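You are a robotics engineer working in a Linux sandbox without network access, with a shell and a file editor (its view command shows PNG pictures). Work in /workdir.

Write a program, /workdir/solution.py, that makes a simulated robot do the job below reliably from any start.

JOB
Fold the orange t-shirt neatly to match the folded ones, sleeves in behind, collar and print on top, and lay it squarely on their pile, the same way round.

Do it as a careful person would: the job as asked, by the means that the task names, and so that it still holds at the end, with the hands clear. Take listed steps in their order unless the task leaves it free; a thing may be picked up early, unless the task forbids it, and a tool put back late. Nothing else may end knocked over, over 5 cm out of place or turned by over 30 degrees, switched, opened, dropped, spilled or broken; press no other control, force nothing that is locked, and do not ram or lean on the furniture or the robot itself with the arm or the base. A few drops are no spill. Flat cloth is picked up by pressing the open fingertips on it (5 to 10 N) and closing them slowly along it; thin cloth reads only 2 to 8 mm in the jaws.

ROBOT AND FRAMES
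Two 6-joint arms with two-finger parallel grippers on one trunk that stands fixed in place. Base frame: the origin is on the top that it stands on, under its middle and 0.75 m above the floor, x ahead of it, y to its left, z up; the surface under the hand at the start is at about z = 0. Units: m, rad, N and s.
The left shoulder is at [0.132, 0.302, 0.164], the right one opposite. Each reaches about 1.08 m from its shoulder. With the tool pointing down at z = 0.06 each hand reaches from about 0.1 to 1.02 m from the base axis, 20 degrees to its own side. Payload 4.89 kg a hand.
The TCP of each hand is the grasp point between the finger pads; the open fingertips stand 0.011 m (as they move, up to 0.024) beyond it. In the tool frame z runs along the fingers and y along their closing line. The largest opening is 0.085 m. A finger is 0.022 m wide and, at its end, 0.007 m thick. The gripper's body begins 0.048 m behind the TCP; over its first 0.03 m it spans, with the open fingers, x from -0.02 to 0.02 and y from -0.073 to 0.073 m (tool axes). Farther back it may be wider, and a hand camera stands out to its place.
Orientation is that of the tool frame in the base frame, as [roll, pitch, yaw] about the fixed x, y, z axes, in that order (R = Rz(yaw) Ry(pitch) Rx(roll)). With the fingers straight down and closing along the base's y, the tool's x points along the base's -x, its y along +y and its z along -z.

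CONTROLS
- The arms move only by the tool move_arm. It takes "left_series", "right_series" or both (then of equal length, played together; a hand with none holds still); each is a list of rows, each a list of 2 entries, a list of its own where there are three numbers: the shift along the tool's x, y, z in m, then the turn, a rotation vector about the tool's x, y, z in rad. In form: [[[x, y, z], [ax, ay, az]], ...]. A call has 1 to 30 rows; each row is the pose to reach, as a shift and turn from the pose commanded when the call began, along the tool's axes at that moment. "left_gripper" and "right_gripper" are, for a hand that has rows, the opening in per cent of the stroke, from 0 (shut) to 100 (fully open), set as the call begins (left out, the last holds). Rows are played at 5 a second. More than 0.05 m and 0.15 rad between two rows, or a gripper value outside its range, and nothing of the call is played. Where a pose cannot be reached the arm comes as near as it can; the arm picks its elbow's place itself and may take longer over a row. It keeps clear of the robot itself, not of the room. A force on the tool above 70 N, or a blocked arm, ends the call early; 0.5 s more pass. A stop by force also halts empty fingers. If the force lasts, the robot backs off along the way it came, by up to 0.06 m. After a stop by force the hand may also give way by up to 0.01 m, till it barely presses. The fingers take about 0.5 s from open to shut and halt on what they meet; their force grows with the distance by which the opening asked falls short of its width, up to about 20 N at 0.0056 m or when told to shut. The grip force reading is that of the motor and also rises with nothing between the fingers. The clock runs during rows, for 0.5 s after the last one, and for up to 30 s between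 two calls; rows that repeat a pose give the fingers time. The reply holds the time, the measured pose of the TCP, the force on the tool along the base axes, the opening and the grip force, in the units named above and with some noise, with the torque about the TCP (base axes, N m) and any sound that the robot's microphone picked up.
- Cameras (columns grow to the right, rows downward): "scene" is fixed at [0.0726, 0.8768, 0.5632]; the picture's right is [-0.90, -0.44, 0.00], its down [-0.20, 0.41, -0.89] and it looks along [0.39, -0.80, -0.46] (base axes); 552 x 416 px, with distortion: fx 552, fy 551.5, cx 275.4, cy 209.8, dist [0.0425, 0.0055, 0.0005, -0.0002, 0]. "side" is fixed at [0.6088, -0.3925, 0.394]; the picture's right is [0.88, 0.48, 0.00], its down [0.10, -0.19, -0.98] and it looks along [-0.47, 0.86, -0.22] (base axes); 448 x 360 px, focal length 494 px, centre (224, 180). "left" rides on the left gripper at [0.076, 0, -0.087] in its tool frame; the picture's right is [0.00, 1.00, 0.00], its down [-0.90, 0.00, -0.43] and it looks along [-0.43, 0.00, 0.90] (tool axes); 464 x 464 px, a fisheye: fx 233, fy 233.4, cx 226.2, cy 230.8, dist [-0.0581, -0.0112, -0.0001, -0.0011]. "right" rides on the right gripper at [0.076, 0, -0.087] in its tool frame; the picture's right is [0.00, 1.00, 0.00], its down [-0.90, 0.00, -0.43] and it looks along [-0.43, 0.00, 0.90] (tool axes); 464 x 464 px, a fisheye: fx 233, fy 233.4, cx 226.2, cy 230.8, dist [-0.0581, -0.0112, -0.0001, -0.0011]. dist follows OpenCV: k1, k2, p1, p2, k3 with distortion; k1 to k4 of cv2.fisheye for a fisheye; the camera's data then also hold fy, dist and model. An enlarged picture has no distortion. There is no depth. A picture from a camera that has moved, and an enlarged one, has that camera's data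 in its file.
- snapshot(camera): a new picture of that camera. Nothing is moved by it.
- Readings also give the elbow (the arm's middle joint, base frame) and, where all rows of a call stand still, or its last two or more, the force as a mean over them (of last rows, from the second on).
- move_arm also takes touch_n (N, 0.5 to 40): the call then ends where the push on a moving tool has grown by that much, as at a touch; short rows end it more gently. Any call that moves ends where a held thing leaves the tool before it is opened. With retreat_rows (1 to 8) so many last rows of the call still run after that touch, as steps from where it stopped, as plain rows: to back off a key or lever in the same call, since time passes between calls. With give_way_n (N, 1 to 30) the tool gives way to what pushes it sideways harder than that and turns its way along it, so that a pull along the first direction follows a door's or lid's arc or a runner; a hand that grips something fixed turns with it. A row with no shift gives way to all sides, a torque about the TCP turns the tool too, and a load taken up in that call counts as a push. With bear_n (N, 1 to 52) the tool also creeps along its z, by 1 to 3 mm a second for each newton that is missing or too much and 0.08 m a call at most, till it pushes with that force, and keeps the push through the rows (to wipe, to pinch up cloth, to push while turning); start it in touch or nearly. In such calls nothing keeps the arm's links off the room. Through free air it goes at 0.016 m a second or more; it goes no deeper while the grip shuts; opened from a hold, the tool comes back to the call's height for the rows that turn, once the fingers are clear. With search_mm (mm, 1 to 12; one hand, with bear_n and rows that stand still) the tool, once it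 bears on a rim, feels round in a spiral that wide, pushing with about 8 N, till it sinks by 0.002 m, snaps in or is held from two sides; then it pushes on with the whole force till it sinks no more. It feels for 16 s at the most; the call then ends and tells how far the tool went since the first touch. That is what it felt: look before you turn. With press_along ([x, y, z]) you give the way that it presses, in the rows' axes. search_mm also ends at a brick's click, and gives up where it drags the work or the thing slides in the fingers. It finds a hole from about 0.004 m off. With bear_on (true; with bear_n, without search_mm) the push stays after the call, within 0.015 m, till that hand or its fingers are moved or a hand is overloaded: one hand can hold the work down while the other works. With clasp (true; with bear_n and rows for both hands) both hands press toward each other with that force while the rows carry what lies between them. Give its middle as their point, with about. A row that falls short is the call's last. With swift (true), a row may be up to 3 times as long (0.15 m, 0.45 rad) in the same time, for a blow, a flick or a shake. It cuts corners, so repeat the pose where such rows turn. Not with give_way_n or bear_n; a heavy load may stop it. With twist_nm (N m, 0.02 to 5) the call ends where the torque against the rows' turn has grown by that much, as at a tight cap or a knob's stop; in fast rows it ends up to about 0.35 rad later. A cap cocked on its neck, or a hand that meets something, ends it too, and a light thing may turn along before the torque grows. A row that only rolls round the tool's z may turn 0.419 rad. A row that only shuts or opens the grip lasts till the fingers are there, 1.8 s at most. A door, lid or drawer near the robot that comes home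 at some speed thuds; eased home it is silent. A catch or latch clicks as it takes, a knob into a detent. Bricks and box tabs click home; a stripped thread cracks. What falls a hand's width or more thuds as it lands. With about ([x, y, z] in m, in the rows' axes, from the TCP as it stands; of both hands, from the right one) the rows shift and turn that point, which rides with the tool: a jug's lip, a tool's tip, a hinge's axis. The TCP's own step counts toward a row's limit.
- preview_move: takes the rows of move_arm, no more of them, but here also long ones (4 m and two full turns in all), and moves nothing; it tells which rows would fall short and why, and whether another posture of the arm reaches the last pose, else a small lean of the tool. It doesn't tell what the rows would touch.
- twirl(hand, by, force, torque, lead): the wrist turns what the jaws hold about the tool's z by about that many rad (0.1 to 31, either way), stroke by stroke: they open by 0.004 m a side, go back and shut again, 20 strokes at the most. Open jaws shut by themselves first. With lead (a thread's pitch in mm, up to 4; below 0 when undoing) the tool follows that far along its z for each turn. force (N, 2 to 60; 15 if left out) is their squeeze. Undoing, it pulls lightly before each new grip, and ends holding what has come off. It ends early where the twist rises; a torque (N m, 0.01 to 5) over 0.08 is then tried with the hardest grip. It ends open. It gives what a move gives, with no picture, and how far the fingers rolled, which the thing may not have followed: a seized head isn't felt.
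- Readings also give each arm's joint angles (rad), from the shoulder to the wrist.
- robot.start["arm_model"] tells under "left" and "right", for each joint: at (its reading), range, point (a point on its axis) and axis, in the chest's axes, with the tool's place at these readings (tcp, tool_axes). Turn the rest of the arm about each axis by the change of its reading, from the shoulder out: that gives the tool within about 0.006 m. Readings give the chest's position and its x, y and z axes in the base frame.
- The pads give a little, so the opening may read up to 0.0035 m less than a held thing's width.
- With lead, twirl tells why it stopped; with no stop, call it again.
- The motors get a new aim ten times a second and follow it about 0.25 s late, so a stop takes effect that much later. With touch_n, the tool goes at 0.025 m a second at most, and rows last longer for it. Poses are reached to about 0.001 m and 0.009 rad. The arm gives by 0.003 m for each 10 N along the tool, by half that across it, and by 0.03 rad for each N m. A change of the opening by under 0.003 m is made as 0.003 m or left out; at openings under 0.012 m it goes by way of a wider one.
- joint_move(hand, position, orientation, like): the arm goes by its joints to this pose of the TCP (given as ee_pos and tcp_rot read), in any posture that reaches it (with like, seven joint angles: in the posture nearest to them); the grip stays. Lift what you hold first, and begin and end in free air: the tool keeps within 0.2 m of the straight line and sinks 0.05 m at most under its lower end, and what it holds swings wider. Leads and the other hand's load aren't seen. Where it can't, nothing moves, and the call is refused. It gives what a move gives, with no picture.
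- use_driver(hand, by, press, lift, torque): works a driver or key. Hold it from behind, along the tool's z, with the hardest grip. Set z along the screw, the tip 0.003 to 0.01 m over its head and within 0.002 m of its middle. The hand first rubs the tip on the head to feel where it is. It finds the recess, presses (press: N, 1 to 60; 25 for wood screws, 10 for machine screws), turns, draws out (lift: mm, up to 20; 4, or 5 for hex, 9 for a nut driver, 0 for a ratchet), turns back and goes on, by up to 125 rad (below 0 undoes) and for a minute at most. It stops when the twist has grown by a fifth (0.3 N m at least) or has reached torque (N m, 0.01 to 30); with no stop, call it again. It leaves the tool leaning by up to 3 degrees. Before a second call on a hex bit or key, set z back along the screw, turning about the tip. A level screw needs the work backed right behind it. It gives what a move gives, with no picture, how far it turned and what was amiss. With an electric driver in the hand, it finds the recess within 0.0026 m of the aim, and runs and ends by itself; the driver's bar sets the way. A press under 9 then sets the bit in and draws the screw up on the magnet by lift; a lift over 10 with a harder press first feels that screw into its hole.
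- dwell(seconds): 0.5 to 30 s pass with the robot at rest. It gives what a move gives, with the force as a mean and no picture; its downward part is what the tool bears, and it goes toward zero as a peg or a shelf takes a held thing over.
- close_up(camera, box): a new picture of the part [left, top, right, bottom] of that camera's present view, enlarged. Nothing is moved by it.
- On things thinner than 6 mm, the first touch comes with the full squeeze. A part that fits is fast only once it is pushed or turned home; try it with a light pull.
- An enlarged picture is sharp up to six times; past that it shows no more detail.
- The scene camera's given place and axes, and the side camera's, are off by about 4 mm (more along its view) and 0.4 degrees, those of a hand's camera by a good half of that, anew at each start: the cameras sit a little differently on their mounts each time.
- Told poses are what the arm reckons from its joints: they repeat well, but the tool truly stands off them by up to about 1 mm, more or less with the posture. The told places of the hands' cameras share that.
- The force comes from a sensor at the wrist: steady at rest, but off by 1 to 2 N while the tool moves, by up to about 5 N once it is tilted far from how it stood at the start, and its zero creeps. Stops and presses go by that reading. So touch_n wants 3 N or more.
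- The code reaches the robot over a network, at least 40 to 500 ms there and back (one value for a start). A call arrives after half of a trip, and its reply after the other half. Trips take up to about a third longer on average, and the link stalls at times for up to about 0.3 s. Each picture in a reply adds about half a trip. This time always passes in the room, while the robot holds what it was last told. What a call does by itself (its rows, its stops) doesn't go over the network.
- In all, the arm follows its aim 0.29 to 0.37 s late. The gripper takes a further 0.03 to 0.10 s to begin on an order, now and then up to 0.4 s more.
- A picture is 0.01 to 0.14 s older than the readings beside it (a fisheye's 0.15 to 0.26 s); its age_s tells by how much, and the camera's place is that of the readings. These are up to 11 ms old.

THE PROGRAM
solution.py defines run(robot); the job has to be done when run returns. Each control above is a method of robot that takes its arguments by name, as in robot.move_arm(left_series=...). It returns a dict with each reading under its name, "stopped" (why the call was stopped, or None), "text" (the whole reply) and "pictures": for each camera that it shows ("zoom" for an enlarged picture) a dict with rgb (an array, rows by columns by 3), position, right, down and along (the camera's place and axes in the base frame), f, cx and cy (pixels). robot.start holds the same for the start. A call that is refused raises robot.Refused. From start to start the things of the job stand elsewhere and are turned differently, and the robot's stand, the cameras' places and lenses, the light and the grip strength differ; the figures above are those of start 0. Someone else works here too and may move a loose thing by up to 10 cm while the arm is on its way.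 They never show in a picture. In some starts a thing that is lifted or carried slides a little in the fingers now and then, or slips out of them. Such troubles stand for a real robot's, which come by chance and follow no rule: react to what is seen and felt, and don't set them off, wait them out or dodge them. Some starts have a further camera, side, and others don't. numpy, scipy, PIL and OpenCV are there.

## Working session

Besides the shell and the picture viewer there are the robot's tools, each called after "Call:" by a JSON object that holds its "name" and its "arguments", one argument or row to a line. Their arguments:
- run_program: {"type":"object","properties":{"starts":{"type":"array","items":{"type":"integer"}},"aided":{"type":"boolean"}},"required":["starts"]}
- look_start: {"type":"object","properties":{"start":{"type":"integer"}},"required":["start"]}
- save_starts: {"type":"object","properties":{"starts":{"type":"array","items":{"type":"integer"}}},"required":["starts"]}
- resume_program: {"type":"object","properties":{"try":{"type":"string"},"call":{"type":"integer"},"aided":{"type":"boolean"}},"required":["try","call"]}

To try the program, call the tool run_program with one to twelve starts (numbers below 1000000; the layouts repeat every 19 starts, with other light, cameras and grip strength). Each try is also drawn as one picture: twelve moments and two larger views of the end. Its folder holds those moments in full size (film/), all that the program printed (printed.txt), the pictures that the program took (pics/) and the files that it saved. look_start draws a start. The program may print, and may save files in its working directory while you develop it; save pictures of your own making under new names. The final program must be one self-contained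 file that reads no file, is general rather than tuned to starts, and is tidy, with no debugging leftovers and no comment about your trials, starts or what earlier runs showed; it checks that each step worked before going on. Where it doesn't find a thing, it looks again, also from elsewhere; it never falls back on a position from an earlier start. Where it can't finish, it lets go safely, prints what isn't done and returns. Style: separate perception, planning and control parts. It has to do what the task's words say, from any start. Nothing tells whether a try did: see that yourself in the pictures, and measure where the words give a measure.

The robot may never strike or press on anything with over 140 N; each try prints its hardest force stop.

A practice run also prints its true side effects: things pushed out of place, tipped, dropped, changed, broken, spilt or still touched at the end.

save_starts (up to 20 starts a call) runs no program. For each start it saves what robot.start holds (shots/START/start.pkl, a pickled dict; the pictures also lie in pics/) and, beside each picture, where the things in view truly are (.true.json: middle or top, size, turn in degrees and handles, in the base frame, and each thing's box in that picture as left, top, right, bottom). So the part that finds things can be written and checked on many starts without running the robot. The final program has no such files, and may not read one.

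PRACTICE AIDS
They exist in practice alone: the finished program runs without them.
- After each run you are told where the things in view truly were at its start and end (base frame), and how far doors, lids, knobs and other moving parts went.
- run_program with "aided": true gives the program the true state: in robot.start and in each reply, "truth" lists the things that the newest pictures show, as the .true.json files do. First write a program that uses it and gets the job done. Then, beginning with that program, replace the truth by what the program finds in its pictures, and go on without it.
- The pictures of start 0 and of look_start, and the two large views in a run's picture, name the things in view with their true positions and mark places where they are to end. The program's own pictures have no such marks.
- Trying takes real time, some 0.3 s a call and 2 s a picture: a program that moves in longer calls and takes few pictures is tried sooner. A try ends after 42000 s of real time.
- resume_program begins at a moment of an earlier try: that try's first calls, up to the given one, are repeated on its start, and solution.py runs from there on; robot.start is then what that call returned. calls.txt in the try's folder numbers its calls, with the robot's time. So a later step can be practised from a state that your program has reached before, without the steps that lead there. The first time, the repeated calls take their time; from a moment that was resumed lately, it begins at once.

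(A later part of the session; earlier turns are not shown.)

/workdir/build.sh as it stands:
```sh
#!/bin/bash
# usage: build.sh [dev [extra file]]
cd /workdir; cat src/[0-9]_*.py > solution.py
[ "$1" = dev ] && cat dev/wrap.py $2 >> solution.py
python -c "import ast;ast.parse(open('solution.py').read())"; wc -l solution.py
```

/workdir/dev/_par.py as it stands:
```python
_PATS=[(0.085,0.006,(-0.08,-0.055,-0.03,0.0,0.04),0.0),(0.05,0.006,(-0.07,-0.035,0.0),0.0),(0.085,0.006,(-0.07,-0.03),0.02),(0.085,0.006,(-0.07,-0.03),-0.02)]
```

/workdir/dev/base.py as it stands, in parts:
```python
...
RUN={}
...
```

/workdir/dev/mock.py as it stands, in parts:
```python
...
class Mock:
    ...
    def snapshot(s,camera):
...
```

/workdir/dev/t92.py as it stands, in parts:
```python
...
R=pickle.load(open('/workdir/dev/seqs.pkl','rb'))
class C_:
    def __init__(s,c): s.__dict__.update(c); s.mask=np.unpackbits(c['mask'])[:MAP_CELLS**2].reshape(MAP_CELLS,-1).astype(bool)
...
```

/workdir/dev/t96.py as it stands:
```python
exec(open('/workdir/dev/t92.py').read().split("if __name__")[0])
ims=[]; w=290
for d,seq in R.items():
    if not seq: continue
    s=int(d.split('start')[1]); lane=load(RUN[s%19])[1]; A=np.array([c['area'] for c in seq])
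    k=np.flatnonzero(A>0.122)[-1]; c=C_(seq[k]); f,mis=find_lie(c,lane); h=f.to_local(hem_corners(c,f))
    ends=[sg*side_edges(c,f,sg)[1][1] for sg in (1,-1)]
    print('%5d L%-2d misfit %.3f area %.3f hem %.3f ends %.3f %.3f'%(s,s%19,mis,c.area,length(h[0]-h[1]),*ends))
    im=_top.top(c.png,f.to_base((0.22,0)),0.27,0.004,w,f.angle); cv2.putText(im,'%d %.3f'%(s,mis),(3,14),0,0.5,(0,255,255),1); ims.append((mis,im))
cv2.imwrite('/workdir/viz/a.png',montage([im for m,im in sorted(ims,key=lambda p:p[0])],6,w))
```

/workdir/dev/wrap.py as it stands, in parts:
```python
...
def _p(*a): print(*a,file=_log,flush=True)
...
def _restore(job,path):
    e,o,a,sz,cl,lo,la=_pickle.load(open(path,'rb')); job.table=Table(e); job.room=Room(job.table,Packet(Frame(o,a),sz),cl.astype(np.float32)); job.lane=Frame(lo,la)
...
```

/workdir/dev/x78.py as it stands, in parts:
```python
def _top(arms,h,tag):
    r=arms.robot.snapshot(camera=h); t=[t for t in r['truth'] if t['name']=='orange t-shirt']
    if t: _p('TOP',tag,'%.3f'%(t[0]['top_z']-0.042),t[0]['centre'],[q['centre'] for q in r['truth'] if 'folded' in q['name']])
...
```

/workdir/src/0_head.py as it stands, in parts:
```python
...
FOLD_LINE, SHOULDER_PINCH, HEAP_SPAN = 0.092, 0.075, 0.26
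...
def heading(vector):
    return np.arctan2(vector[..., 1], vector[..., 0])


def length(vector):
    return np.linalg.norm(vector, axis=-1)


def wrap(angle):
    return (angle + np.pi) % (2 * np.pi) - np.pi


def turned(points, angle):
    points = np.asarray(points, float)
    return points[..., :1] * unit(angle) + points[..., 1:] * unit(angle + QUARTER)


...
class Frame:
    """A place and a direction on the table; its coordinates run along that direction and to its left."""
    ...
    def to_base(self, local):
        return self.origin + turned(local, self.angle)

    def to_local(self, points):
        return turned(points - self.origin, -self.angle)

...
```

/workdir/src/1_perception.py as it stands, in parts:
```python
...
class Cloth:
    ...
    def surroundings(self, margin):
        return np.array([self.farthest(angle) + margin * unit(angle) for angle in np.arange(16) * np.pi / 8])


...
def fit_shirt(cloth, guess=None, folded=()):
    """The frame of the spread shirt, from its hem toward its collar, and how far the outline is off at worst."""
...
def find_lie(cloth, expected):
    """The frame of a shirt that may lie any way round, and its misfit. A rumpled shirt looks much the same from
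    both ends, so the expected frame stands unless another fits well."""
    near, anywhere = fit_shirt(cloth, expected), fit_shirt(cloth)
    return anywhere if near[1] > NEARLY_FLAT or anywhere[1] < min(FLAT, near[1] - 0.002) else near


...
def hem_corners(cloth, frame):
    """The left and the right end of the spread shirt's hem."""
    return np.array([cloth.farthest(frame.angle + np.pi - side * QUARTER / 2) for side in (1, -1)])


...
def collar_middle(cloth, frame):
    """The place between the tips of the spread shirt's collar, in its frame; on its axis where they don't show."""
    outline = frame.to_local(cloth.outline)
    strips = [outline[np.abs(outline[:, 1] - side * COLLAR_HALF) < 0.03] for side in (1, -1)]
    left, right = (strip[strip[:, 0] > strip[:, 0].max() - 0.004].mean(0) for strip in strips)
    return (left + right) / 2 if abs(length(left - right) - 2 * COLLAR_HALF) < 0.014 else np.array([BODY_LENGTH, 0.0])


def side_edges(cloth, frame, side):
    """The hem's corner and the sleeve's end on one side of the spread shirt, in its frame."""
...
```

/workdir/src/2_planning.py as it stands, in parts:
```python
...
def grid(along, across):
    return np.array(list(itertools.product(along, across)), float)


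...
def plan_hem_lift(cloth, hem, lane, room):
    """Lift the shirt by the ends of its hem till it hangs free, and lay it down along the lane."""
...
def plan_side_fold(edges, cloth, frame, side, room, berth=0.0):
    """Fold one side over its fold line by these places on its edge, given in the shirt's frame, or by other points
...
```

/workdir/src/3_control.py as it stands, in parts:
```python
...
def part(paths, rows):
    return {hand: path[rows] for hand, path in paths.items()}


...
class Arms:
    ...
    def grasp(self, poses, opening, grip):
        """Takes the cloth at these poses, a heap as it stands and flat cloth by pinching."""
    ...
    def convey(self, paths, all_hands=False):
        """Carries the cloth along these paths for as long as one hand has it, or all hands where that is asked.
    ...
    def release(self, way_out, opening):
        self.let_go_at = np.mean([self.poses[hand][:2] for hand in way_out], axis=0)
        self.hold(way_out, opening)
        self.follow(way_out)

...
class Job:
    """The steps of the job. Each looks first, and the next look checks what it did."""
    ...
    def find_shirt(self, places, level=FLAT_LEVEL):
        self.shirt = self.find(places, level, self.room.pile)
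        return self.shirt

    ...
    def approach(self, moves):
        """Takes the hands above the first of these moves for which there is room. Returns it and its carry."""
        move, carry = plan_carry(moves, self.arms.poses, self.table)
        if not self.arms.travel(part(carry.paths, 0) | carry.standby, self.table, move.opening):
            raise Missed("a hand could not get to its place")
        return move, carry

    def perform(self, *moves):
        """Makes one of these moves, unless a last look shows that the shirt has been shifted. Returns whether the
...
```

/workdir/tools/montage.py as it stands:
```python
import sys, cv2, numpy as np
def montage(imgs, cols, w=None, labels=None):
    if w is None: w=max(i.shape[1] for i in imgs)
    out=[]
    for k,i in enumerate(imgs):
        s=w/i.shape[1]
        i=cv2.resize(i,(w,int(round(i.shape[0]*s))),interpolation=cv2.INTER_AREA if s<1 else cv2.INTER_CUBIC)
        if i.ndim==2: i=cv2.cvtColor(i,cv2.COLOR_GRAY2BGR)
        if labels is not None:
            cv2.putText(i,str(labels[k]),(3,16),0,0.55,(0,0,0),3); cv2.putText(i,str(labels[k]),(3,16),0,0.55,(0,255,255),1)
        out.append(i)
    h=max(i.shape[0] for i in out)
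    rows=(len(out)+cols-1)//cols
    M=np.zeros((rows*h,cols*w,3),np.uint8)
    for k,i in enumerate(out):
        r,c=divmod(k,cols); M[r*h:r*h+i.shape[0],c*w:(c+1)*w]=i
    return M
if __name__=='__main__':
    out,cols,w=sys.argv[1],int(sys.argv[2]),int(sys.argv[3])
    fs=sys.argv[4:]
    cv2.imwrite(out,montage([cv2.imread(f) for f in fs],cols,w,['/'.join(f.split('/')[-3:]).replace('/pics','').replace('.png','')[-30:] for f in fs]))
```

View /workdir/viz/a.png

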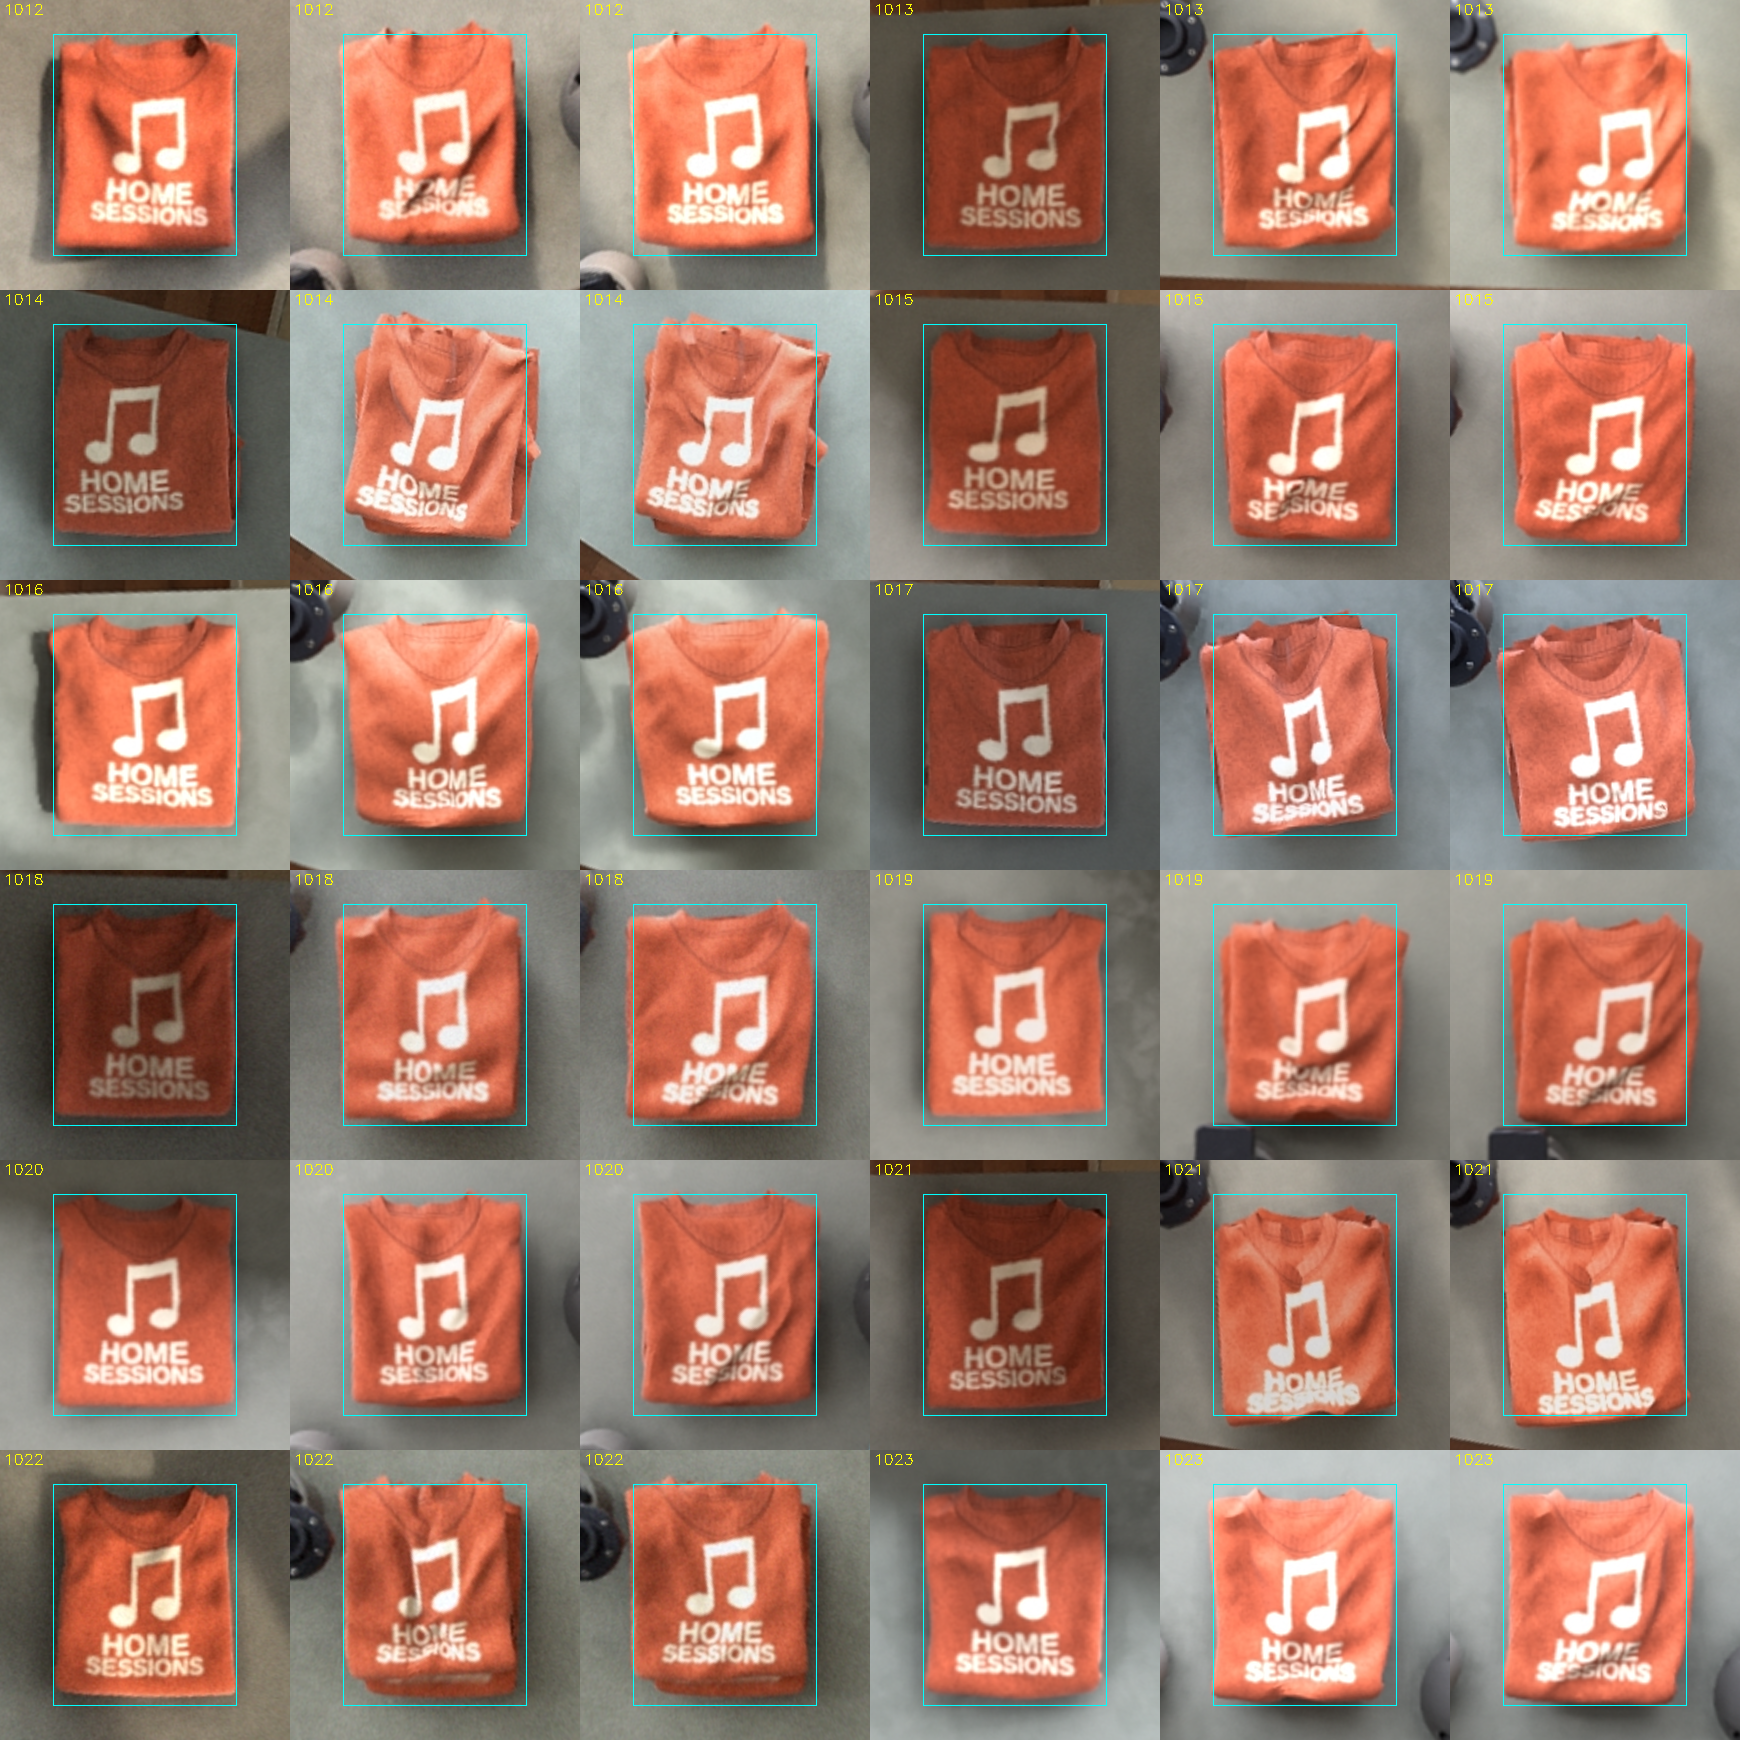

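```bash
cd /workdir; export OMP_NUM_THREADS=1 OPENBLAS_NUM_THREADS=1; sed -i 's/^class C_:/class C_(Cloth):/' dev/t92.py; sed -i 's/w=290/w=240/' dev/t96.py; python dev/t96.py | sort -k4
```

```text
  349 L7  misfit 0.007 area 0.134 hem 0.287 ends 0.183 0.195
 1001 L13 misfit 0.007 area 0.140 hem 0.284 ends 0.200 0.210
 1023 L16 misfit 0.007 area 0.142 hem 0.285 ends 0.194 0.233
 1012 L5  misfit 0.007 area 0.142 hem 0.291 ends 0.190 0.229
  359 L17 misfit 0.007 area 0.145 hem 0.288 ends 0.204 0.235
 1009 L2  misfit 0.008 area 0.139 hem 0.290 ends 0.189 0.200
 1013 L6  misfit 0.008 area 0.140 hem 0.287 ends 0.192 0.213
 1018 L11 misfit 0.008 area 0.143 hem 0.293 ends 0.197 0.228
  345 L3  misfit 0.008 area 0.145 hem 0.296 ends 0.194 0.228
  342 L0  misfit 0.009 area 0.139 hem 0.286 ends 0.188 0.224
 1017 L10 misfit 0.009 area 0.140 hem 0.286 ends 0.191 0.208
 1006 L18 misfit 0.009 area 0.146 hem 0.300 ends 0.190 0.247
  344 L2  misfit 0.010 area 0.136 hem 0.289 ends 0.208 0.197
 1016 L9  misfit 0.010 area 0.139 hem 0.284 ends 0.190 0.210
 1020 L13 misfit 0.010 area 0.139 hem 0.284 ends 0.193 0.207
 1010 L3  misfit 0.010 area 0.140 hem 0.269 ends 0.194 0.244
 1011 L4  misfit 0.010 area 0.142 hem 0.281 ends 0.194 0.232
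 1019 L12 misfit 0.010 area 0.142 hem 0.282 ends 0.194 0.213
 1021 L14 misfit 0.010 area 0.143 hem 0.285 ends 0.197 0.244
  358 L16 misfit 0.011 area 0.131 hem 0.281 ends 0.152 0.184
  353 L11 misfit 0.011 area 0.140 hem 0.282 ends 0.200 0.235
 1004 L16 misfit 0.012 area 0.140 hem 0.276 ends 0.195 0.195
 1007 L0  misfit 0.012 area 0.145 hem 0.279 ends 0.203 0.230
  357 L15 misfit 0.012 area 0.148 hem 0.287 ends 0.199 0.245
 1005 L17 misfit 0.013 area 0.132 hem 0.275 ends 0.189 0.154
  350 L8  misfit 0.013 area 0.135 hem 0.285 ends 0.188 0.208
 1022 L15 misfit 0.013 area 0.136 hem 0.276 ends 0.190 0.217
 1008 L1  misfit 0.013 area 0.138 hem 0.265 ends 0.185 0.236
 1003 L15 misfit 0.014 area 0.132 hem 0.271 ends 0.188 0.187
 1002 L14 misfit 0.014 area 0.134 hem 0.273 ends 0.187 0.188
  354 L12 misfit 0.014 area 0.136 hem 0.277 ends 0.178 0.205
 1015 L8  misfit 0.015 area 0.138 hem 0.275 ends 0.204 0.188
  355 L13 misfit 0.016 area 0.133 hem 0.283 ends 0.192 0.167
  356 L14 misfit 0.016 area 0.142 hem 0.274 ends 0.192 0.222
 1000 L12 misfit 0.017 area 0.139 hem 0.267 ends 0.187 0.248
 1014 L7  misfit 0.020 area 0.134 hem 0.257 ends 0.176 0.221
```

```bash
cd /workdir; cat tools/exp.sh; cat dev/x78.py | head -40; sed -n 80,120p dev/wrap.py; grep -n snapshot runs/047_start1014/calls.txt | sed -n 8,12p; grep -n snapshot runs/046_start1008/calls.txt | sed -n 8,12p; grep -n snapshot runs/046_start1005/calls.txt | sed -n 8,14p
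```

```text
# exp.sh "python assignments" files... : dev build with parameters
echo "$1" > /workdir/dev/_par.py; shift; cd /workdir; ./build.sh dev "$* dev/_par.py" >/dev/null
def _top(arms,h,tag):
    r=arms.robot.snapshot(camera=h); t=[t for t in r['truth'] if t['name']=='orange t-shirt']
    if t: _p('TOP',tag,'%.3f'%(t[0]['top_z']-0.042),t[0]['centre'],[q['centre'] for q in r['truth'] if 'folded' in q['name']])
def _resume(robot):
    job=Job(robot); _restore(job,_source()+'/room.pkl'); P=job.room.pile; a=job.arms
    m,c=job.approach([plan_smoothing(P)]); h,p=next(iter(c.paths.items())); _top(a,h,'start')
    for o,depth,alongs,acr in _PATS:
        for al in alongs:
            q=p[2].copy(); q[:2]=P.frame.to_base((al,acr)); q[2]=PILE_TOP+depth+fingertip_reach(o,0)
            a.follow({h:[shifted_up(q,b) for b in (0.05,0.025,0.01,0,0)]},o); f=a.push(h); a.follow({h:[shifted_up(q,b) for b in (0.01,0.05)]}); _top(a,h,'o %.3f d %.3f al %.3f F %.1f'%(o,depth,al,f))
    worst_overhang(job.find_stack(P),P)
_wrap(_G,'worst_overhang',lambda r,dt,c,pile:_p('OVER %.3f side %d at'%(r[0],r[2]),_r(pile.frame.to_local(r[1]))))
_wrap(_G,'by_its_collar',lambda r,dt,*a:_p('ONPILE',_r(_job[0].room.pile.frame.to_local(r.frame.origin))))
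def _after_tail(r,dt,view,table,pile):
    s='TAIL %.3f'%r
    for t in _truth[0] or []:
        if t['name']=='orange t-shirt' and t.get('own_corners'):
            own=np.array(t['own_corners']); s+=' true hem %s %s neck %s'%(_r(pile.frame.to_local(own[0,:2])),_r(pile.frame.to_local(own[1,:2])),_r(pile.frame.to_local(np.array(t['neck'][:2]))))
    _p(s)
_wrap(_G,'tail_offset',_after_tail)
_wrap(_G,'steered',lambda r,dt,hand,path,shift,*a:_p('STEER %.3f turn %.0f aside %.3f'%(shift,np.degrees(r[0,3]-path[0,3]),length(r[0,:2]-path[0,:2]))))
_wrap(_G,'collar_end',lambda r,dt,*a:_p('COLLAR %.3f'%r))
_wrap(_G,'plan_retreat',lambda *a:_p('RETREAT'))
for _name in('grasp','travel','convey'): _wrap(Arms,_name)
_init=Job.__init__
def _newinit(s,r): _init(s,r); _job[0]=s
Job.__init__=_newinit
def _restore(job,path):
    e,o,a,sz,cl,lo,la=_pickle.load(open(path,'rb')); job.table=Table(e); job.room=Room(job.table,Packet(Frame(o,a),sz),cl.astype(np.float32)); job.lane=Frame(lo,la)
_run=run
def run(robot):
    global _log
    _log=open('log.txt','w'); t=_time.time(); _p(_time.ctime())
    try: (_G.get('_resume') or _run)(_Proxy(robot))
    except Exception: _p(_tb.format_exc()); print('CRASH')
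    _p('CALLS',_n[0]); print('%.0f s real, t=%.0f'%(_time.time()-t,_t[0]))
22:22 82.5 s snapshot
31:31 109.0 s snapshot
33:33 116.9 s snapshot
42:42 136.2 s snapshot
44:44 141.1 s snapshot
21:21 77.4 s snapshot
30:30 99.7 s snapshot
32:32 105.3 s snapshot
41:41 123.8 s snapshot
43:43 128.2 s snapshot
21:21 75.7 s snapshot
31:31 100.4 s snapshot
33:33 103.8 s snapshot
35:35 113.2 s snapshot
44:44 132.3 s snapshot
46:46 136.2 s snapshot
48:48 142.7 s snapshot
```

```bash
cd /workdir; python - <<'EOF'
exec(open('/workdir/dev/base.py').read())
print({k:RUN[k] for k in (1,7,17,12,16)})
EOF
cat > dev/x97.py <<'EOF'
import glob as _glob
def _layout_room():
    s=int(_os.getcwd().split('start')[-1].split('_')[0].split('/')[0])%19
    return [p for p in sorted(_glob.glob('/workdir/runs/0*_start*/room.pkl')) if int(p.split('start')[1].split('/')[0].split('_')[0])%19==s and '018'<=p.split('/')[-2][:3]<'046'][-1]
def _resume(robot):
    job=Job(robot); _restore(job,_layout_room()); lane=job.lane
    whole=lane.to_base([*grid((-0.02, 0.15, 0.32), (-0.23, 0.23)), (0.46, -0.15), (0.46, 0.15)])
    for i in range(3):
        c=job.find_shirt(whole); f,mis=find_lie(c,lane); h=hem_corners(c,f)
        s='FLAT %d misfit %.3f area %.3f hem %.3f ends %.3f %.3f'%(i,mis,c.area,length(h[0]-h[1]),*[sg*side_edges(c,f,sg)[1][1] for sg in (1,-1)]); _p(s); print(s)
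        if i<2: job.perform(plan_hem_lift(c,h,lane,job.room))
EOF
./build.sh dev dev/x97.py
```

```text
{1: '035_start305', 7: '045_start349', 17: '045_start359', 12: '045_start354', 16: '045_start358'}
1745 solution.py
```

Call:
{"name": "resume_program", "arguments": {
  "try": "047_start1014",
  "call": 42
}}

```text
start 1014: the program ran to its end; ended at 190 s after 23 calls; force stops 0; side effects: none; picture: runs/048_start1014/film.png
truly, at the start (base frame, m): orange t-shirt middle [0.245, 0.155, 0.034], its own corners (two of the hem, then the upper outer ends) [[0.301, 0.099, 0.001], [0.245, 0.144, 0.001], [0.28, 0.259, 0.001], [0.235, 0.075, 0.001]], the middle of its top edge [0.198, 0.224, 0.01], 18% lying open
truly, at the end (base frame, m): orange t-shirt middle [0.303, -0.051, 0.007], its own corners (two of the hem, then the upper outer ends) [[0.35, 0.181, 0.003], [0.545, 0.038, 0.004], [0.352, -0.196, 0.001], [0.125, -0.037, 0.004]], the middle of its top edge [0.187, -0.196, 0.002], 83% lying open; window handle middle [0.343, -0.405, 0.377], turned to 0.0 degrees (shut 0.0, open 90.0)
truly, parts that move: window sash turns from 0 (shut) to 80 (open) degrees: 0 at the start, 0 to 0 on the way, 0 at the end; window handle turns from 0 (shut) to 90 (open) degrees: 0 at the start, 0 to 0 on the way, 0 at the end
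FLAT 0 misfit 0.020 area 0.133 hem 0.259 ends 0.176 0.221
FLAT 1 misfit 0.016 area 0.138 hem 0.268 ends 0.182 0.202
FLAT 2 misfit 0.020 area 0.128 hem 0.262 ends 0.169 0.197
458 s real, t=190
```

Call:
{"name": "resume_program", "arguments": {
  "try": "046_start1008",
  "call": 41
}}

```text
start 1008: the program ran to its end; ended at 172 s after 24 calls; force stops 0; side effects: none; picture: runs/049_start1008/film.png
truly, at the start (base frame, m): orange t-shirt middle [0.376, 0.096, 0.034], its own corners (two of the hem, then the upper outer ends) [[0.44, 0.049, 0.001], [0.378, 0.085, 0.001], [0.396, 0.204, 0.001], [0.378, 0.015, 0.001]], the middle of its top edge [0.32, 0.157, 0.01], 18% lying open
truly, at the end (base frame, m): orange t-shirt middle [0.36, -0.032, 0.006], its own corners (two of the hem, then the upper outer ends) [[0.423, 0.21, 0.002], [0.607, 0.035, 0.002], [0.403, -0.198, 0.001], [0.201, 0.015, 0.001]], the middle of its top edge [0.234, -0.177, 0.002], 88% lying open
truly, parts that move: window handle turns from 0 (shut) to 90 (open) degrees: 0 at the start, 0 to 0 on the way, 0 at the end; window sash turns from 0 (shut) to 80 (open) degrees: 0 at the start, 0 to 0 on the way, 0 at the end
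FLAT 0 misfit 0.014 area 0.138 hem 0.265 ends 0.185 0.236
FLAT 1 misfit 0.023 area 0.126 hem 0.262 ends 0.183 0.171
FLAT 2 misfit 0.018 area 0.134 hem 0.266 ends 0.192 0.184
556 s real, t=172
```

Call:
{"name": "resume_program", "arguments": {
  "try": "046_start1005",
  "call": 48
}}

```text
start 1005: the program ran to its end; ended at 197 s after 25 calls; force stops 0; side effects: none; picture: runs/050_start1005/film.png
truly, at the start (base frame, m): orange t-shirt middle [0.318, 0.128, 0.034], its own corners (two of the hem, then the upper outer ends) [[0.391, 0.096, 0.001], [0.323, 0.118, 0.001], [0.313, 0.237, 0.001], [0.338, 0.049, 0.001]], the middle of its top edge [0.25, 0.175, 0.01], 18% lying open; window handle middle [0.343, -0.405, 0.377], turned to 0.0 degrees (shut 0.0, open 90.0)
truly, at the end (base frame, m): orange t-shirt middle [0.294, 0.006, 0.006], its own corners (two of the hem, then the upper outer ends) [[0.36, 0.246, 0.003], [0.527, 0.061, 0.002], [0.348, -0.163, 0.001], [0.115, -0.007, 0.013]], the middle of its top edge [0.157, -0.127, 0.002], 84% lying open
truly, parts that move: window handle turns from 0 (shut) to 90 (open) degrees: 0 at the start, 0 to 0 on the way, 0 at the end; window sash turns from 0 (shut) to 80 (open) degrees: 0 at the start, 0 to 0 on the way, 0 at the end
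FLAT 0 misfit 0.014 area 0.134 hem 0.278 ends 0.188 0.159
FLAT 1 misfit 0.017 area 0.132 hem 0.269 ends 0.184 0.170
FLAT 2 misfit 0.017 area 0.128 hem 0.262 ends 0.188 0.162
661 s real, t=197
```

```bash
cd /workdir; ./build.sh; cmp solution.py dev/solution_v2.py && echo "clean build = batch 047 version"; ls runs | tail -4; grep -n "def plan_side_fold" -A 16 solution.py
```

```text
1630 solution.py
clean build = batch 047 version
047_start1023
048_start1014
049_start1008
050_start1005
1062:def plan_side_fold(edges, cloth, frame, side, room, berth=0.0):
1063-    """Fold one side over its fold line by these places on its edge, given in the shirt's frame, or by other points
1064-    of the cloth. The hem's corner always goes in by a whole flap. Fingers that are turned to close across the flap
1065-    gather it up, so they take it less far."""
1066-    def track(first, turn):
1067-        along, across = frame.to_local(first)
1068-        flap = max(side * across - FOLD_LINE, HEM_HALF - EDGE_BITE - FOLD_LINE if along < 0.05 else 0.01)
1069-        last = frame.to_base((along, side * (FOLD_LINE - flap + min(0.05 * np.sin(turn) ** 2, flap))))
1070-        return fold_track(first, last, frame.angle + turn, 0.8 * max(flap, 0.02), 0.036, 10)
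1071-
1072-    bites = frame.to_base(np.subtract(edges, (0.0, EDGE_BITE * side)))
1073-    pinches = [room.pinchable(bite, cloth, berth) for bite in bites]
1074-    choices = turn_choices((0.0, -0.4, 0.4, QUARTER), len(edges))
1075-    return Move([[track(pinch, turn) for pinch, turn in zip(pinches, turns)] for turns in choices], 0.035, 0.03)
1076-
1077-
1078-def plan_half_fold(shoulders, collar, frame):
```

```bash
cd /workdir; cat > dev/x98.py <<'EOF'
import glob as _glob
def _layout_room():
    s=int(_os.getcwd().split('start')[-1].split('_')[0].split('/')[0])%19
    return [p for p in sorted(_glob.glob('/workdir/runs/0*_start*/room.pkl')) if int(p.split('start')[1].split('/')[0].split('_')[0])%19==s and '018'<=p.split('/')[-2][:3]<'046'][-1]
def _resume(robot):
    job=Job(robot); _restore(job,_layout_room()); lane=job.lane; a=job.arms
    c=job.find_shirt(lane.to_base([*grid((-0.02, 0.15, 0.32), (-0.23, 0.15)), (0.46, -0.15), (0.46, 0.15)]))
    f,mis=fit_shirt(c,lane,{1}); f=Frame(f.origin,f.angle+heading(collar_middle(c,f)))
    edges=side_edges(c,f,-1); _p('EDGES',_r(edges))
    moves=[plan_side_fold(edges,c.inner,f,-1,job.room,b) for b in _BERTHS]
    move,carry=job.approach(moves); _p('BERTH',[m is move for m in moves].index(True))
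    for h,p in carry.paths.items():
        for q in p: _p(h,_r(f.to_local(q[:2])),'z %.3f turn %.0f lean'%(q[2],np.degrees(wrap(2*(q[3]-f.angle))/2)),_r(turned(q[4:],-f.angle),2))
    h=max(carry.paths,key=lambda h:f.to_local(carry.paths[h][1,:2])[0])
    a.robot.snapshot(camera=h)
    a.grasp(part(carry.paths,1),move.opening,move.grip); a.robot.snapshot(camera=h)
    a.convey(part(carry.paths,slice(2,7))); a.robot.snapshot(camera=h)
    a.convey(part(carry.paths,slice(7,-2))); a.robot.snapshot(camera=h)
    a.release(part(carry.paths,slice(-2,None)),move.release); a.robot.snapshot(camera=h)
    c=job.find_shirt(c.surroundings(0.02)); o=f.to_local(c.outline)
    s='ERR '+' '.join('%.0f'%(1000*(np.median(-o[(o[:,0]>lo)&(o[:,0]<hi)&(o[:,1]<-0.03),1])-FOLD_LINE)) for lo,hi in ((0.36,0.4),(0.28,0.34),(0.16,0.24),(0.01,0.05))); _p(s); print(s)
EOF
bash tools/exp.sh "_BERTHS=BERTHS" dev/x98.py
```

```text
(no output)
```

Call:
{"name": "resume_program", "arguments": {
  "try": "047_start1014",
  "call": 51
}}

```text
start 1014: the program ran to its end; ended at 183 s after 17 calls; force stops 0; side effects: none; picture: runs/051_start1014/film.png
truly, at the start (base frame, m): orange t-shirt middle [0.245, 0.155, 0.034], its own corners (two of the hem, then the upper outer ends) [[0.301, 0.099, 0.001], [0.245, 0.144, 0.001], [0.28, 0.259, 0.001], [0.235, 0.075, 0.001]], the middle of its top edge [0.198, 0.224, 0.01], 18% lying open
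truly, at the end (base frame, m): orange t-shirt middle [0.322, -0.049, 0.01], its own corners (two of the hem, then the upper outer ends) [[0.416, 0.142, 0.014], [0.477, 0.103, 0.021], [0.33, -0.176, 0.026], [0.261, -0.107, 0.029]], the middle of its top edge [0.204, -0.199, 0.002], 48% lying open; window handle middle [0.343, -0.405, 0.377], turned to 0.0 degrees (shut 0.0, open 90.0)
truly, parts that move: window handle turns from 0 (shut) to 90 (open) degrees: 0 at the start, 0 to 0 on the way, 0 at the end
ERR -20 -16 -7 -14
296 s real, t=183
```

```bash
cd /workdir; ./build.sh; d=$(ls -d runs/* | tail -1); echo $d; cut -c1-230 $d/log.txt; ls $d/pics/*.png | xargs -n1 basename | tr '\n' ' '
```

```text
1630 solution.py
runs/051_start1014
Tue Dec 29 16:27:23 2026
  view left [0.33, 0.03, 0.39, 0.83, -0.01, -0.02] cpu 0.1
  #1 t=155.6 (3s) n=3 left_gripper=58.8 l [0.328, 0.028, 0.393] o=0.0505 F=[0.1, -0.1, -0.2] r [0.25, -0.237, 0.42] o=0.0505 F=[0.1, 0.3, -0.1] 
FOUND v01 #2 c=[0.292, -0.017] area=0.113 span=0.473 unseen=0.00 white=1
FIT {1} [0.456, 0.135] -127.3 misfit 0.012
EDGES [[0.021, -0.147], [0.328, -0.232]]
STEP plan_side_fold after #2 t=156
CARRY cost 5.3 gap 0.012 cpu 9.3 l [0.334, 0.2] yaw 54 lean [0.0, 0.0] r [0.11, 0.01] yaw 31 lean [0.43, 0.25]
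  #3 t=169.0 (23s) n=12 left_gripper=41.2 l [0.334, 0.2, 0.117] o=0.0357 F=[-0.2, 0.2, 0.2] r [0.111, 0.008, 0.116] o=0.0353 F=[0.7, -0.6, -0.1] 
BERTH 1
left [0.021, -0.136] z 0.116 turn 0 lean [-0.0, 0.0]
left [0.021, -0.136] z 0.026 turn 0 lean [-0.0, 0.0]
left [0.021, -0.134] z 0.039 turn 0 lean [-0.0, 0.05]
left [0.021, -0.127] z 0.051 turn 0 lean [-0.0, 0.09]
left [0.021, -0.117] z 0.062 turn 0 lean [-0.0, 0.14]
left [0.021, -0.103] z 0.069 turn 0 lean [-0.0, 0.19]
left [0.021, -0.088] z 0.073 turn 0 lean [-0.0, 0.24]
left [0.021, -0.073] z 0.072 turn 0 lean [-0.0, 0.28]
left [0.021, -0.06] z 0.068 turn 0 lean [-0.0, 0.33]
left [0.021, -0.049] z 0.059 turn 0 lean [-0.0, 0.38]
left [0.021, -0.042] z 0.049 turn 0 lean [-0.0, 0.42]
left [0.021, -0.04] z 0.036 turn 0 lean [-0.0, 0.47]
left [0.021, -0.02] z 0.076 turn 0 lean [-0.0, 0.47]
left [0.021, -0.02] z 0.136 turn 0 lean [-0.0, 0.24]
right [0.307, -0.201] z 0.116 turn -23 lean [-0.42, 0.29]
right [0.306, -0.203] z 0.026 turn -23 lean [-0.46, 0.19]
right [0.311, -0.2] z 0.055 turn -23 lean [-0.28, 0.16]
right [0.313, -0.185] z 0.081 turn -23 lean [-0.18, 0.17]
right [0.315, -0.161] z 0.103 turn -23 lean [-0.09, 0.18]
right [0.317, -0.13] z 0.118 turn -23 lean [0.0, 0.19]
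right [0.317, -0.096] z 0.124 turn -23 lean [0.0, 0.24]
right [0.317, -0.061] z 0.121 turn -23 lean [0.0, 0.28]
right [0.317, -0.03] z 0.109 turn -23 lean [0.0, 0.33]
right [0.318, -0.008] z 0.090 turn -23 lean [0.05, 0.24]
right [0.321, 0.007] z 0.064 turn -23 lean [0.15, 0.25]
right [0.321, 0.012] z 0.036 turn -23 lean [0.15, 0.3]
right [0.32, 0.03] z 0.076 turn -23 lean [0.11, 0.21]
right [0.318, 0.033] z 0.136 turn -23 lean [0.05, 0.1]
  #5 t=170.6 (12s) n=3 left_gripper=41.2 l [0.334, 0.2, 0.026] o=0.0357 F=[0.1, -0.2, -0.2] r [0.11, 0.011, 0.028] o=0.0353 F=[0.4, -0.7, 0.9] 
  #6 t=171.6 (19s) n=1 bear_n=6.0 l [0.334, 0.201, 0.024] o=0.0357 F=[1.0, 0.1, 1.4] r [0.109, 0.01, 0.027] o=0.0353 F=[0.5, -0.4, 0.9] 
  #7 t=172.6 (20s) n=1 left_gripper=0.0 l [0.334, 0.2, 0.026] o=0.0046 F=[0.6, -0.4, -0.3] r [0.109, 0.011, 0.029] o=0.0042 F=[0.4, -0.4, 0.6] 
  #9 t=174.8 (47s) n=6 l [0.372, 0.171, 0.072] o=0.0030 F=[-0.1, 0.6, -0.5] r [0.19, -0.063, 0.123] o=0.0027 F=[-0.3, -0.1, 0.2] 
  #11 t=176.8 (47s) n=5 l [0.412, 0.142, 0.036] o=0.0030 F=[0.4, 0.2, -0.3] r [0.276, -0.13, 0.036] o=0.0027 F=[-0.3, -0.1, 3.2] 
  #13 t=178.2 (46s) n=1 left_gripper=35.3 l [0.411, 0.142, 0.036] o=0.0304 F=[0.2, 0.6, -0.4] r [0.275, -0.13, 0.035] o=0.0296 F=[0.6, -0.1, 1.0] 
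  #14 t=179.6 (30s) n=3 l [0.427, 0.13, 0.136] o=0.0304 F=[-0.1, 0.0, -1.0] r [0.294, -0.14, 0.135] o=0.0296 F=[0.2, 0.2, -0.3] 
  view left [0.32, 0.04, 0.36, 0.98, -0.0, -0.05] cpu 0.1
  #16 t=182.6 (12s) n=9 left_gripper=58.8 l [0.319, 0.035, 0.36] o=0.0505 F=[0.3, 0.2, -0.4] r [0.29, -0.236, 0.418] o=0.0509 F=[-0.1, 0.6, 0.1] 
FOUND v02 #17 c=[0.331, -0.041] area=0.073 span=0.452 unseen=0.00 white=0
ERR -20 -16 -7 -14
CALLS 17
069_left.png 071_left.png 074_right.png 078_right.png 080_right.png 082_right.png 086_right.png 088_left.png 
```

```bash
cd /workdir; python - <<'EOF'
import cv2,numpy as np
d='runs/051_start1014/pics/'
ims=[cv2.imread(d+p+'.png') for p in ('074_right','078_right','080_right','082_right','086_right','088_left')]
ims=[cv2.resize(i[60:400,60:400],(500,500),interpolation=cv2.INTER_CUBIC) for i in ims]
cv2.imwrite('viz/a.png',np.vstack([np.hstack(ims[:3]),np.hstack(ims[3:])]))
EOF
```

```text
(no output)
```

View /workdir/viz/a.png

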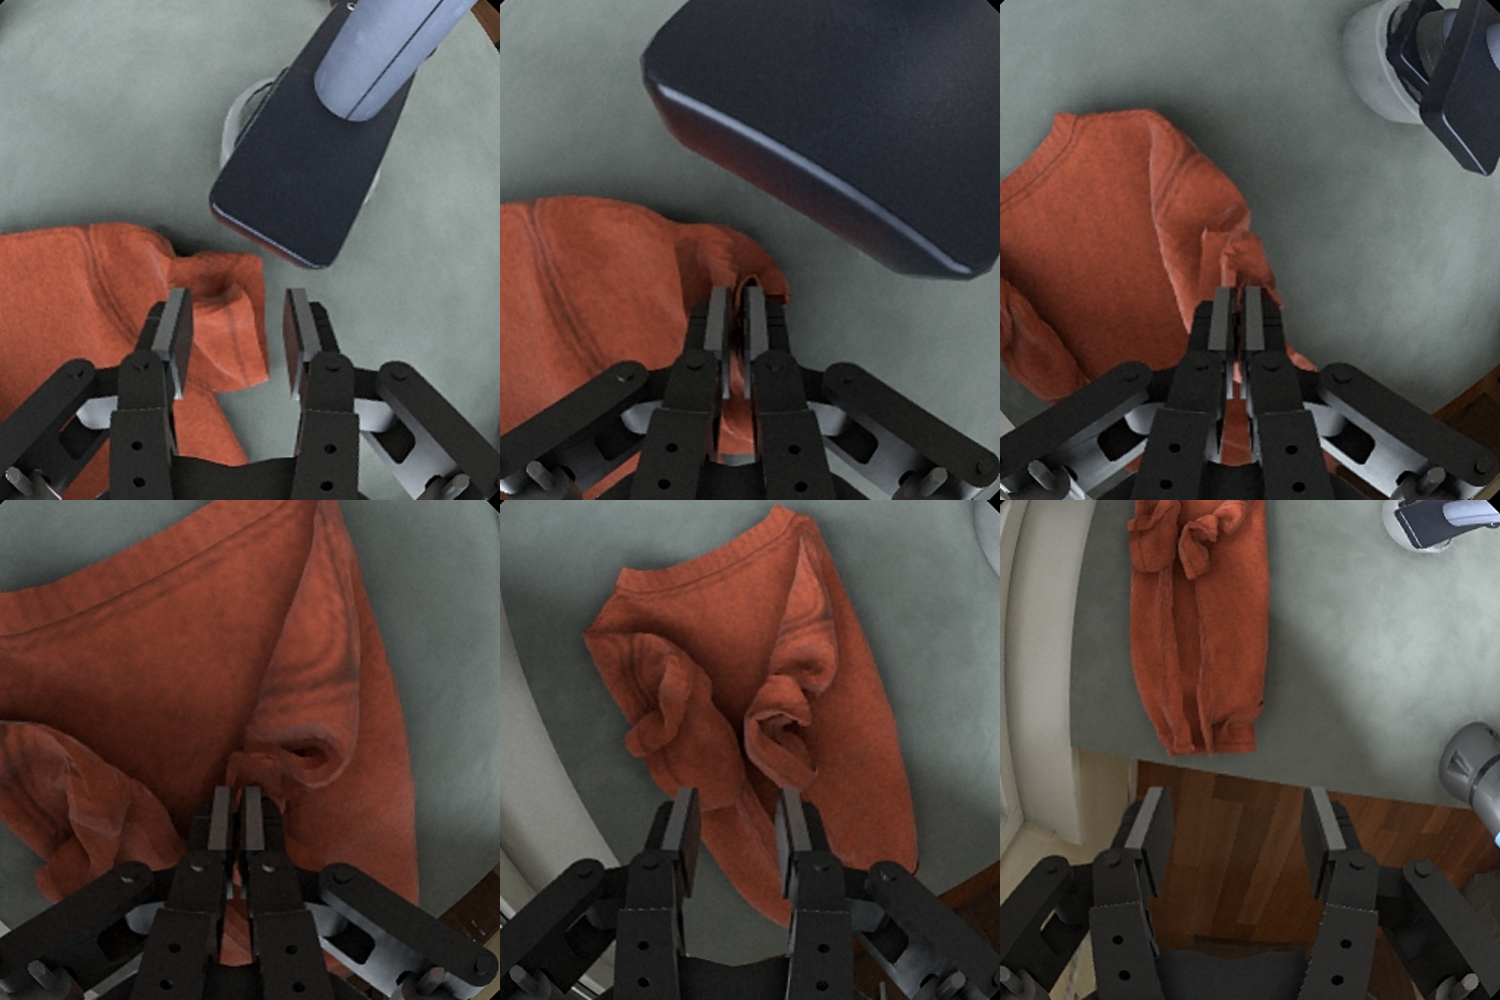

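```bash
cd /workdir; bash tools/exp.sh "_BERTHS=(0.06,)" dev/x98.py
```

```text
(no output)
```

Call:
{"name": "resume_program", "arguments": {
  "try": "047_start1014",
  "call": 51
}}

```text
start 1014: the program ran to its end; ended at 174 s after 17 calls; force stops 0; side effects: none; picture: runs/052_start1014/film.png
truly, at the start (base frame, m): orange t-shirt middle [0.245, 0.155, 0.034], its own corners (two of the hem, then the upper outer ends) [[0.301, 0.099, 0.001], [0.245, 0.144, 0.001], [0.28, 0.259, 0.001], [0.235, 0.075, 0.001]], the middle of its top edge [0.198, 0.224, 0.01], 18% lying open
truly, at the end (base frame, m): orange t-shirt middle [0.315, -0.047, 0.009], its own corners (two of the hem, then the upper outer ends) [[0.399, 0.144, 0.011], [0.476, 0.103, 0.021], [0.325, -0.173, 0.026], [0.216, -0.091, 0.015]], the middle of its top edge [0.2, -0.194, 0.002], 49% lying open; window handle middle [0.343, -0.405, 0.377], turned to 0.0 degrees (shut 0.0, open 90.0)
truly, parts that move: window handle turns from 0 (shut) to 90 (open) degrees: 0 at the start, 0 to 0 on the way, 0 at the end
ERR -6 -6 -3 -13
506 s real, t=174
```

```bash
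cd /workdir; d=$(ls -d runs/* | tail -1); echo $d; grep -E "CARRY|^right|ERR" $d/log.txt | sed -n '1p;3p;8p;13p;16p' | cut -c1-200; bash tools/exp.sh "_BERTHS=(0.04,)" dev/x98.py
```

```text
runs/052_start1014
CARRY cost 0.8 gap 0.019 cpu 0.4 l [0.334, 0.2] yaw 53 lean [0.0, 0.0] r [0.141, 0.006] yaw 53 lean [0.06, 0.08]
right [0.291, -0.176] z 0.026 turn 0 lean [-0.1, 0.0]
right [0.293, -0.092] z 0.098 turn 0 lean [0.0, 0.24]
right [0.293, -0.01] z 0.036 turn 0 lean [0.0, 0.37]
ERR -6 -6 -3 -13
```

Call:
{"name": "resume_program", "arguments": {
  "try": "047_start1014",
  "call": 51
}}

```text
start 1014: the program ran to its end; ended at 176 s after 17 calls; force stops 0; side effects: none; picture: runs/053_start1014/film.png
truly, at the start (base frame, m): orange t-shirt middle [0.245, 0.155, 0.034], its own corners (two of the hem, then the upper outer ends) [[0.301, 0.099, 0.001], [0.245, 0.144, 0.001], [0.28, 0.259, 0.001], [0.235, 0.075, 0.001]], the middle of its top edge [0.198, 0.224, 0.01], 18% lying open
truly, at the end (base frame, m): orange t-shirt middle [0.317, -0.049, 0.009], its own corners (two of the hem, then the upper outer ends) [[0.405, 0.146, 0.021], [0.478, 0.101, 0.021], [0.328, -0.177, 0.026], [0.241, -0.101, 0.014]], the middle of its top edge [0.202, -0.197, 0.002], 51% lying open; window handle middle [0.343, -0.405, 0.377], turned to 0.0 degrees (shut 0.0, open 90.0)
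truly, parts that move: window handle turns from 0 (shut) to 90 (open) degrees: 0 at the start, 0 to 0 on the way, 0 at the end
ERR -2 -2 2 -15
353 s real, t=175
```

```bash
cd /workdir; ./build.sh; d=$(ls -d runs/* | tail -1); echo $d; grep -E "CARRY|^right|ERR" $d/log.txt | sed -n '1p;3p;8p;13p;16p' | cut -c1-200; python - <<'EOF'
exec(open('/workdir/dev/base.py').read())
ims=[]
for d in sorted(glob.glob('/workdir/runs/05[1-9]_start1014')):
    f=Frame(np.array([0.456,0.135]),np.radians(-127.3)); png=sorted(glob.glob(d+'/pics/*.png'))[-1]; w=500
    im=_top.top(png,f.to_base((0.215,0)),0.27,0.004,w,f.angle)
    for a in (-FOLD_LINE,FOLD_LINE): x=int(w/2-a/0.27*w/2); cv2.line(im,(x,0),(x,w),(255,255,0),1)
    cv2.putText(im,d[-13:],(3,14),0,0.5,(0,255,255),1); ims.append(im[:,80:420])
cv2.imwrite('/workdir/viz/a.png',np.hstack(ims))
EOF
```

```text
1630 solution.py
runs/053_start1014
CARRY cost 2.4 gap 0.016 cpu 1.7 l [0.34, 0.202] yaw 53 lean [0.0, 0.0] r [0.124, 0.01] yaw 53 lean [0.18, 0.24]
right [0.298, -0.191] z 0.026 turn 0 lean [-0.3, 0.0]
right [0.306, -0.092] z 0.111 turn 0 lean [0.0, 0.24]
right [0.306, 0.003] z 0.036 turn 0 lean [-0.0, 0.27]
ERR -2 -2 2 -15
```

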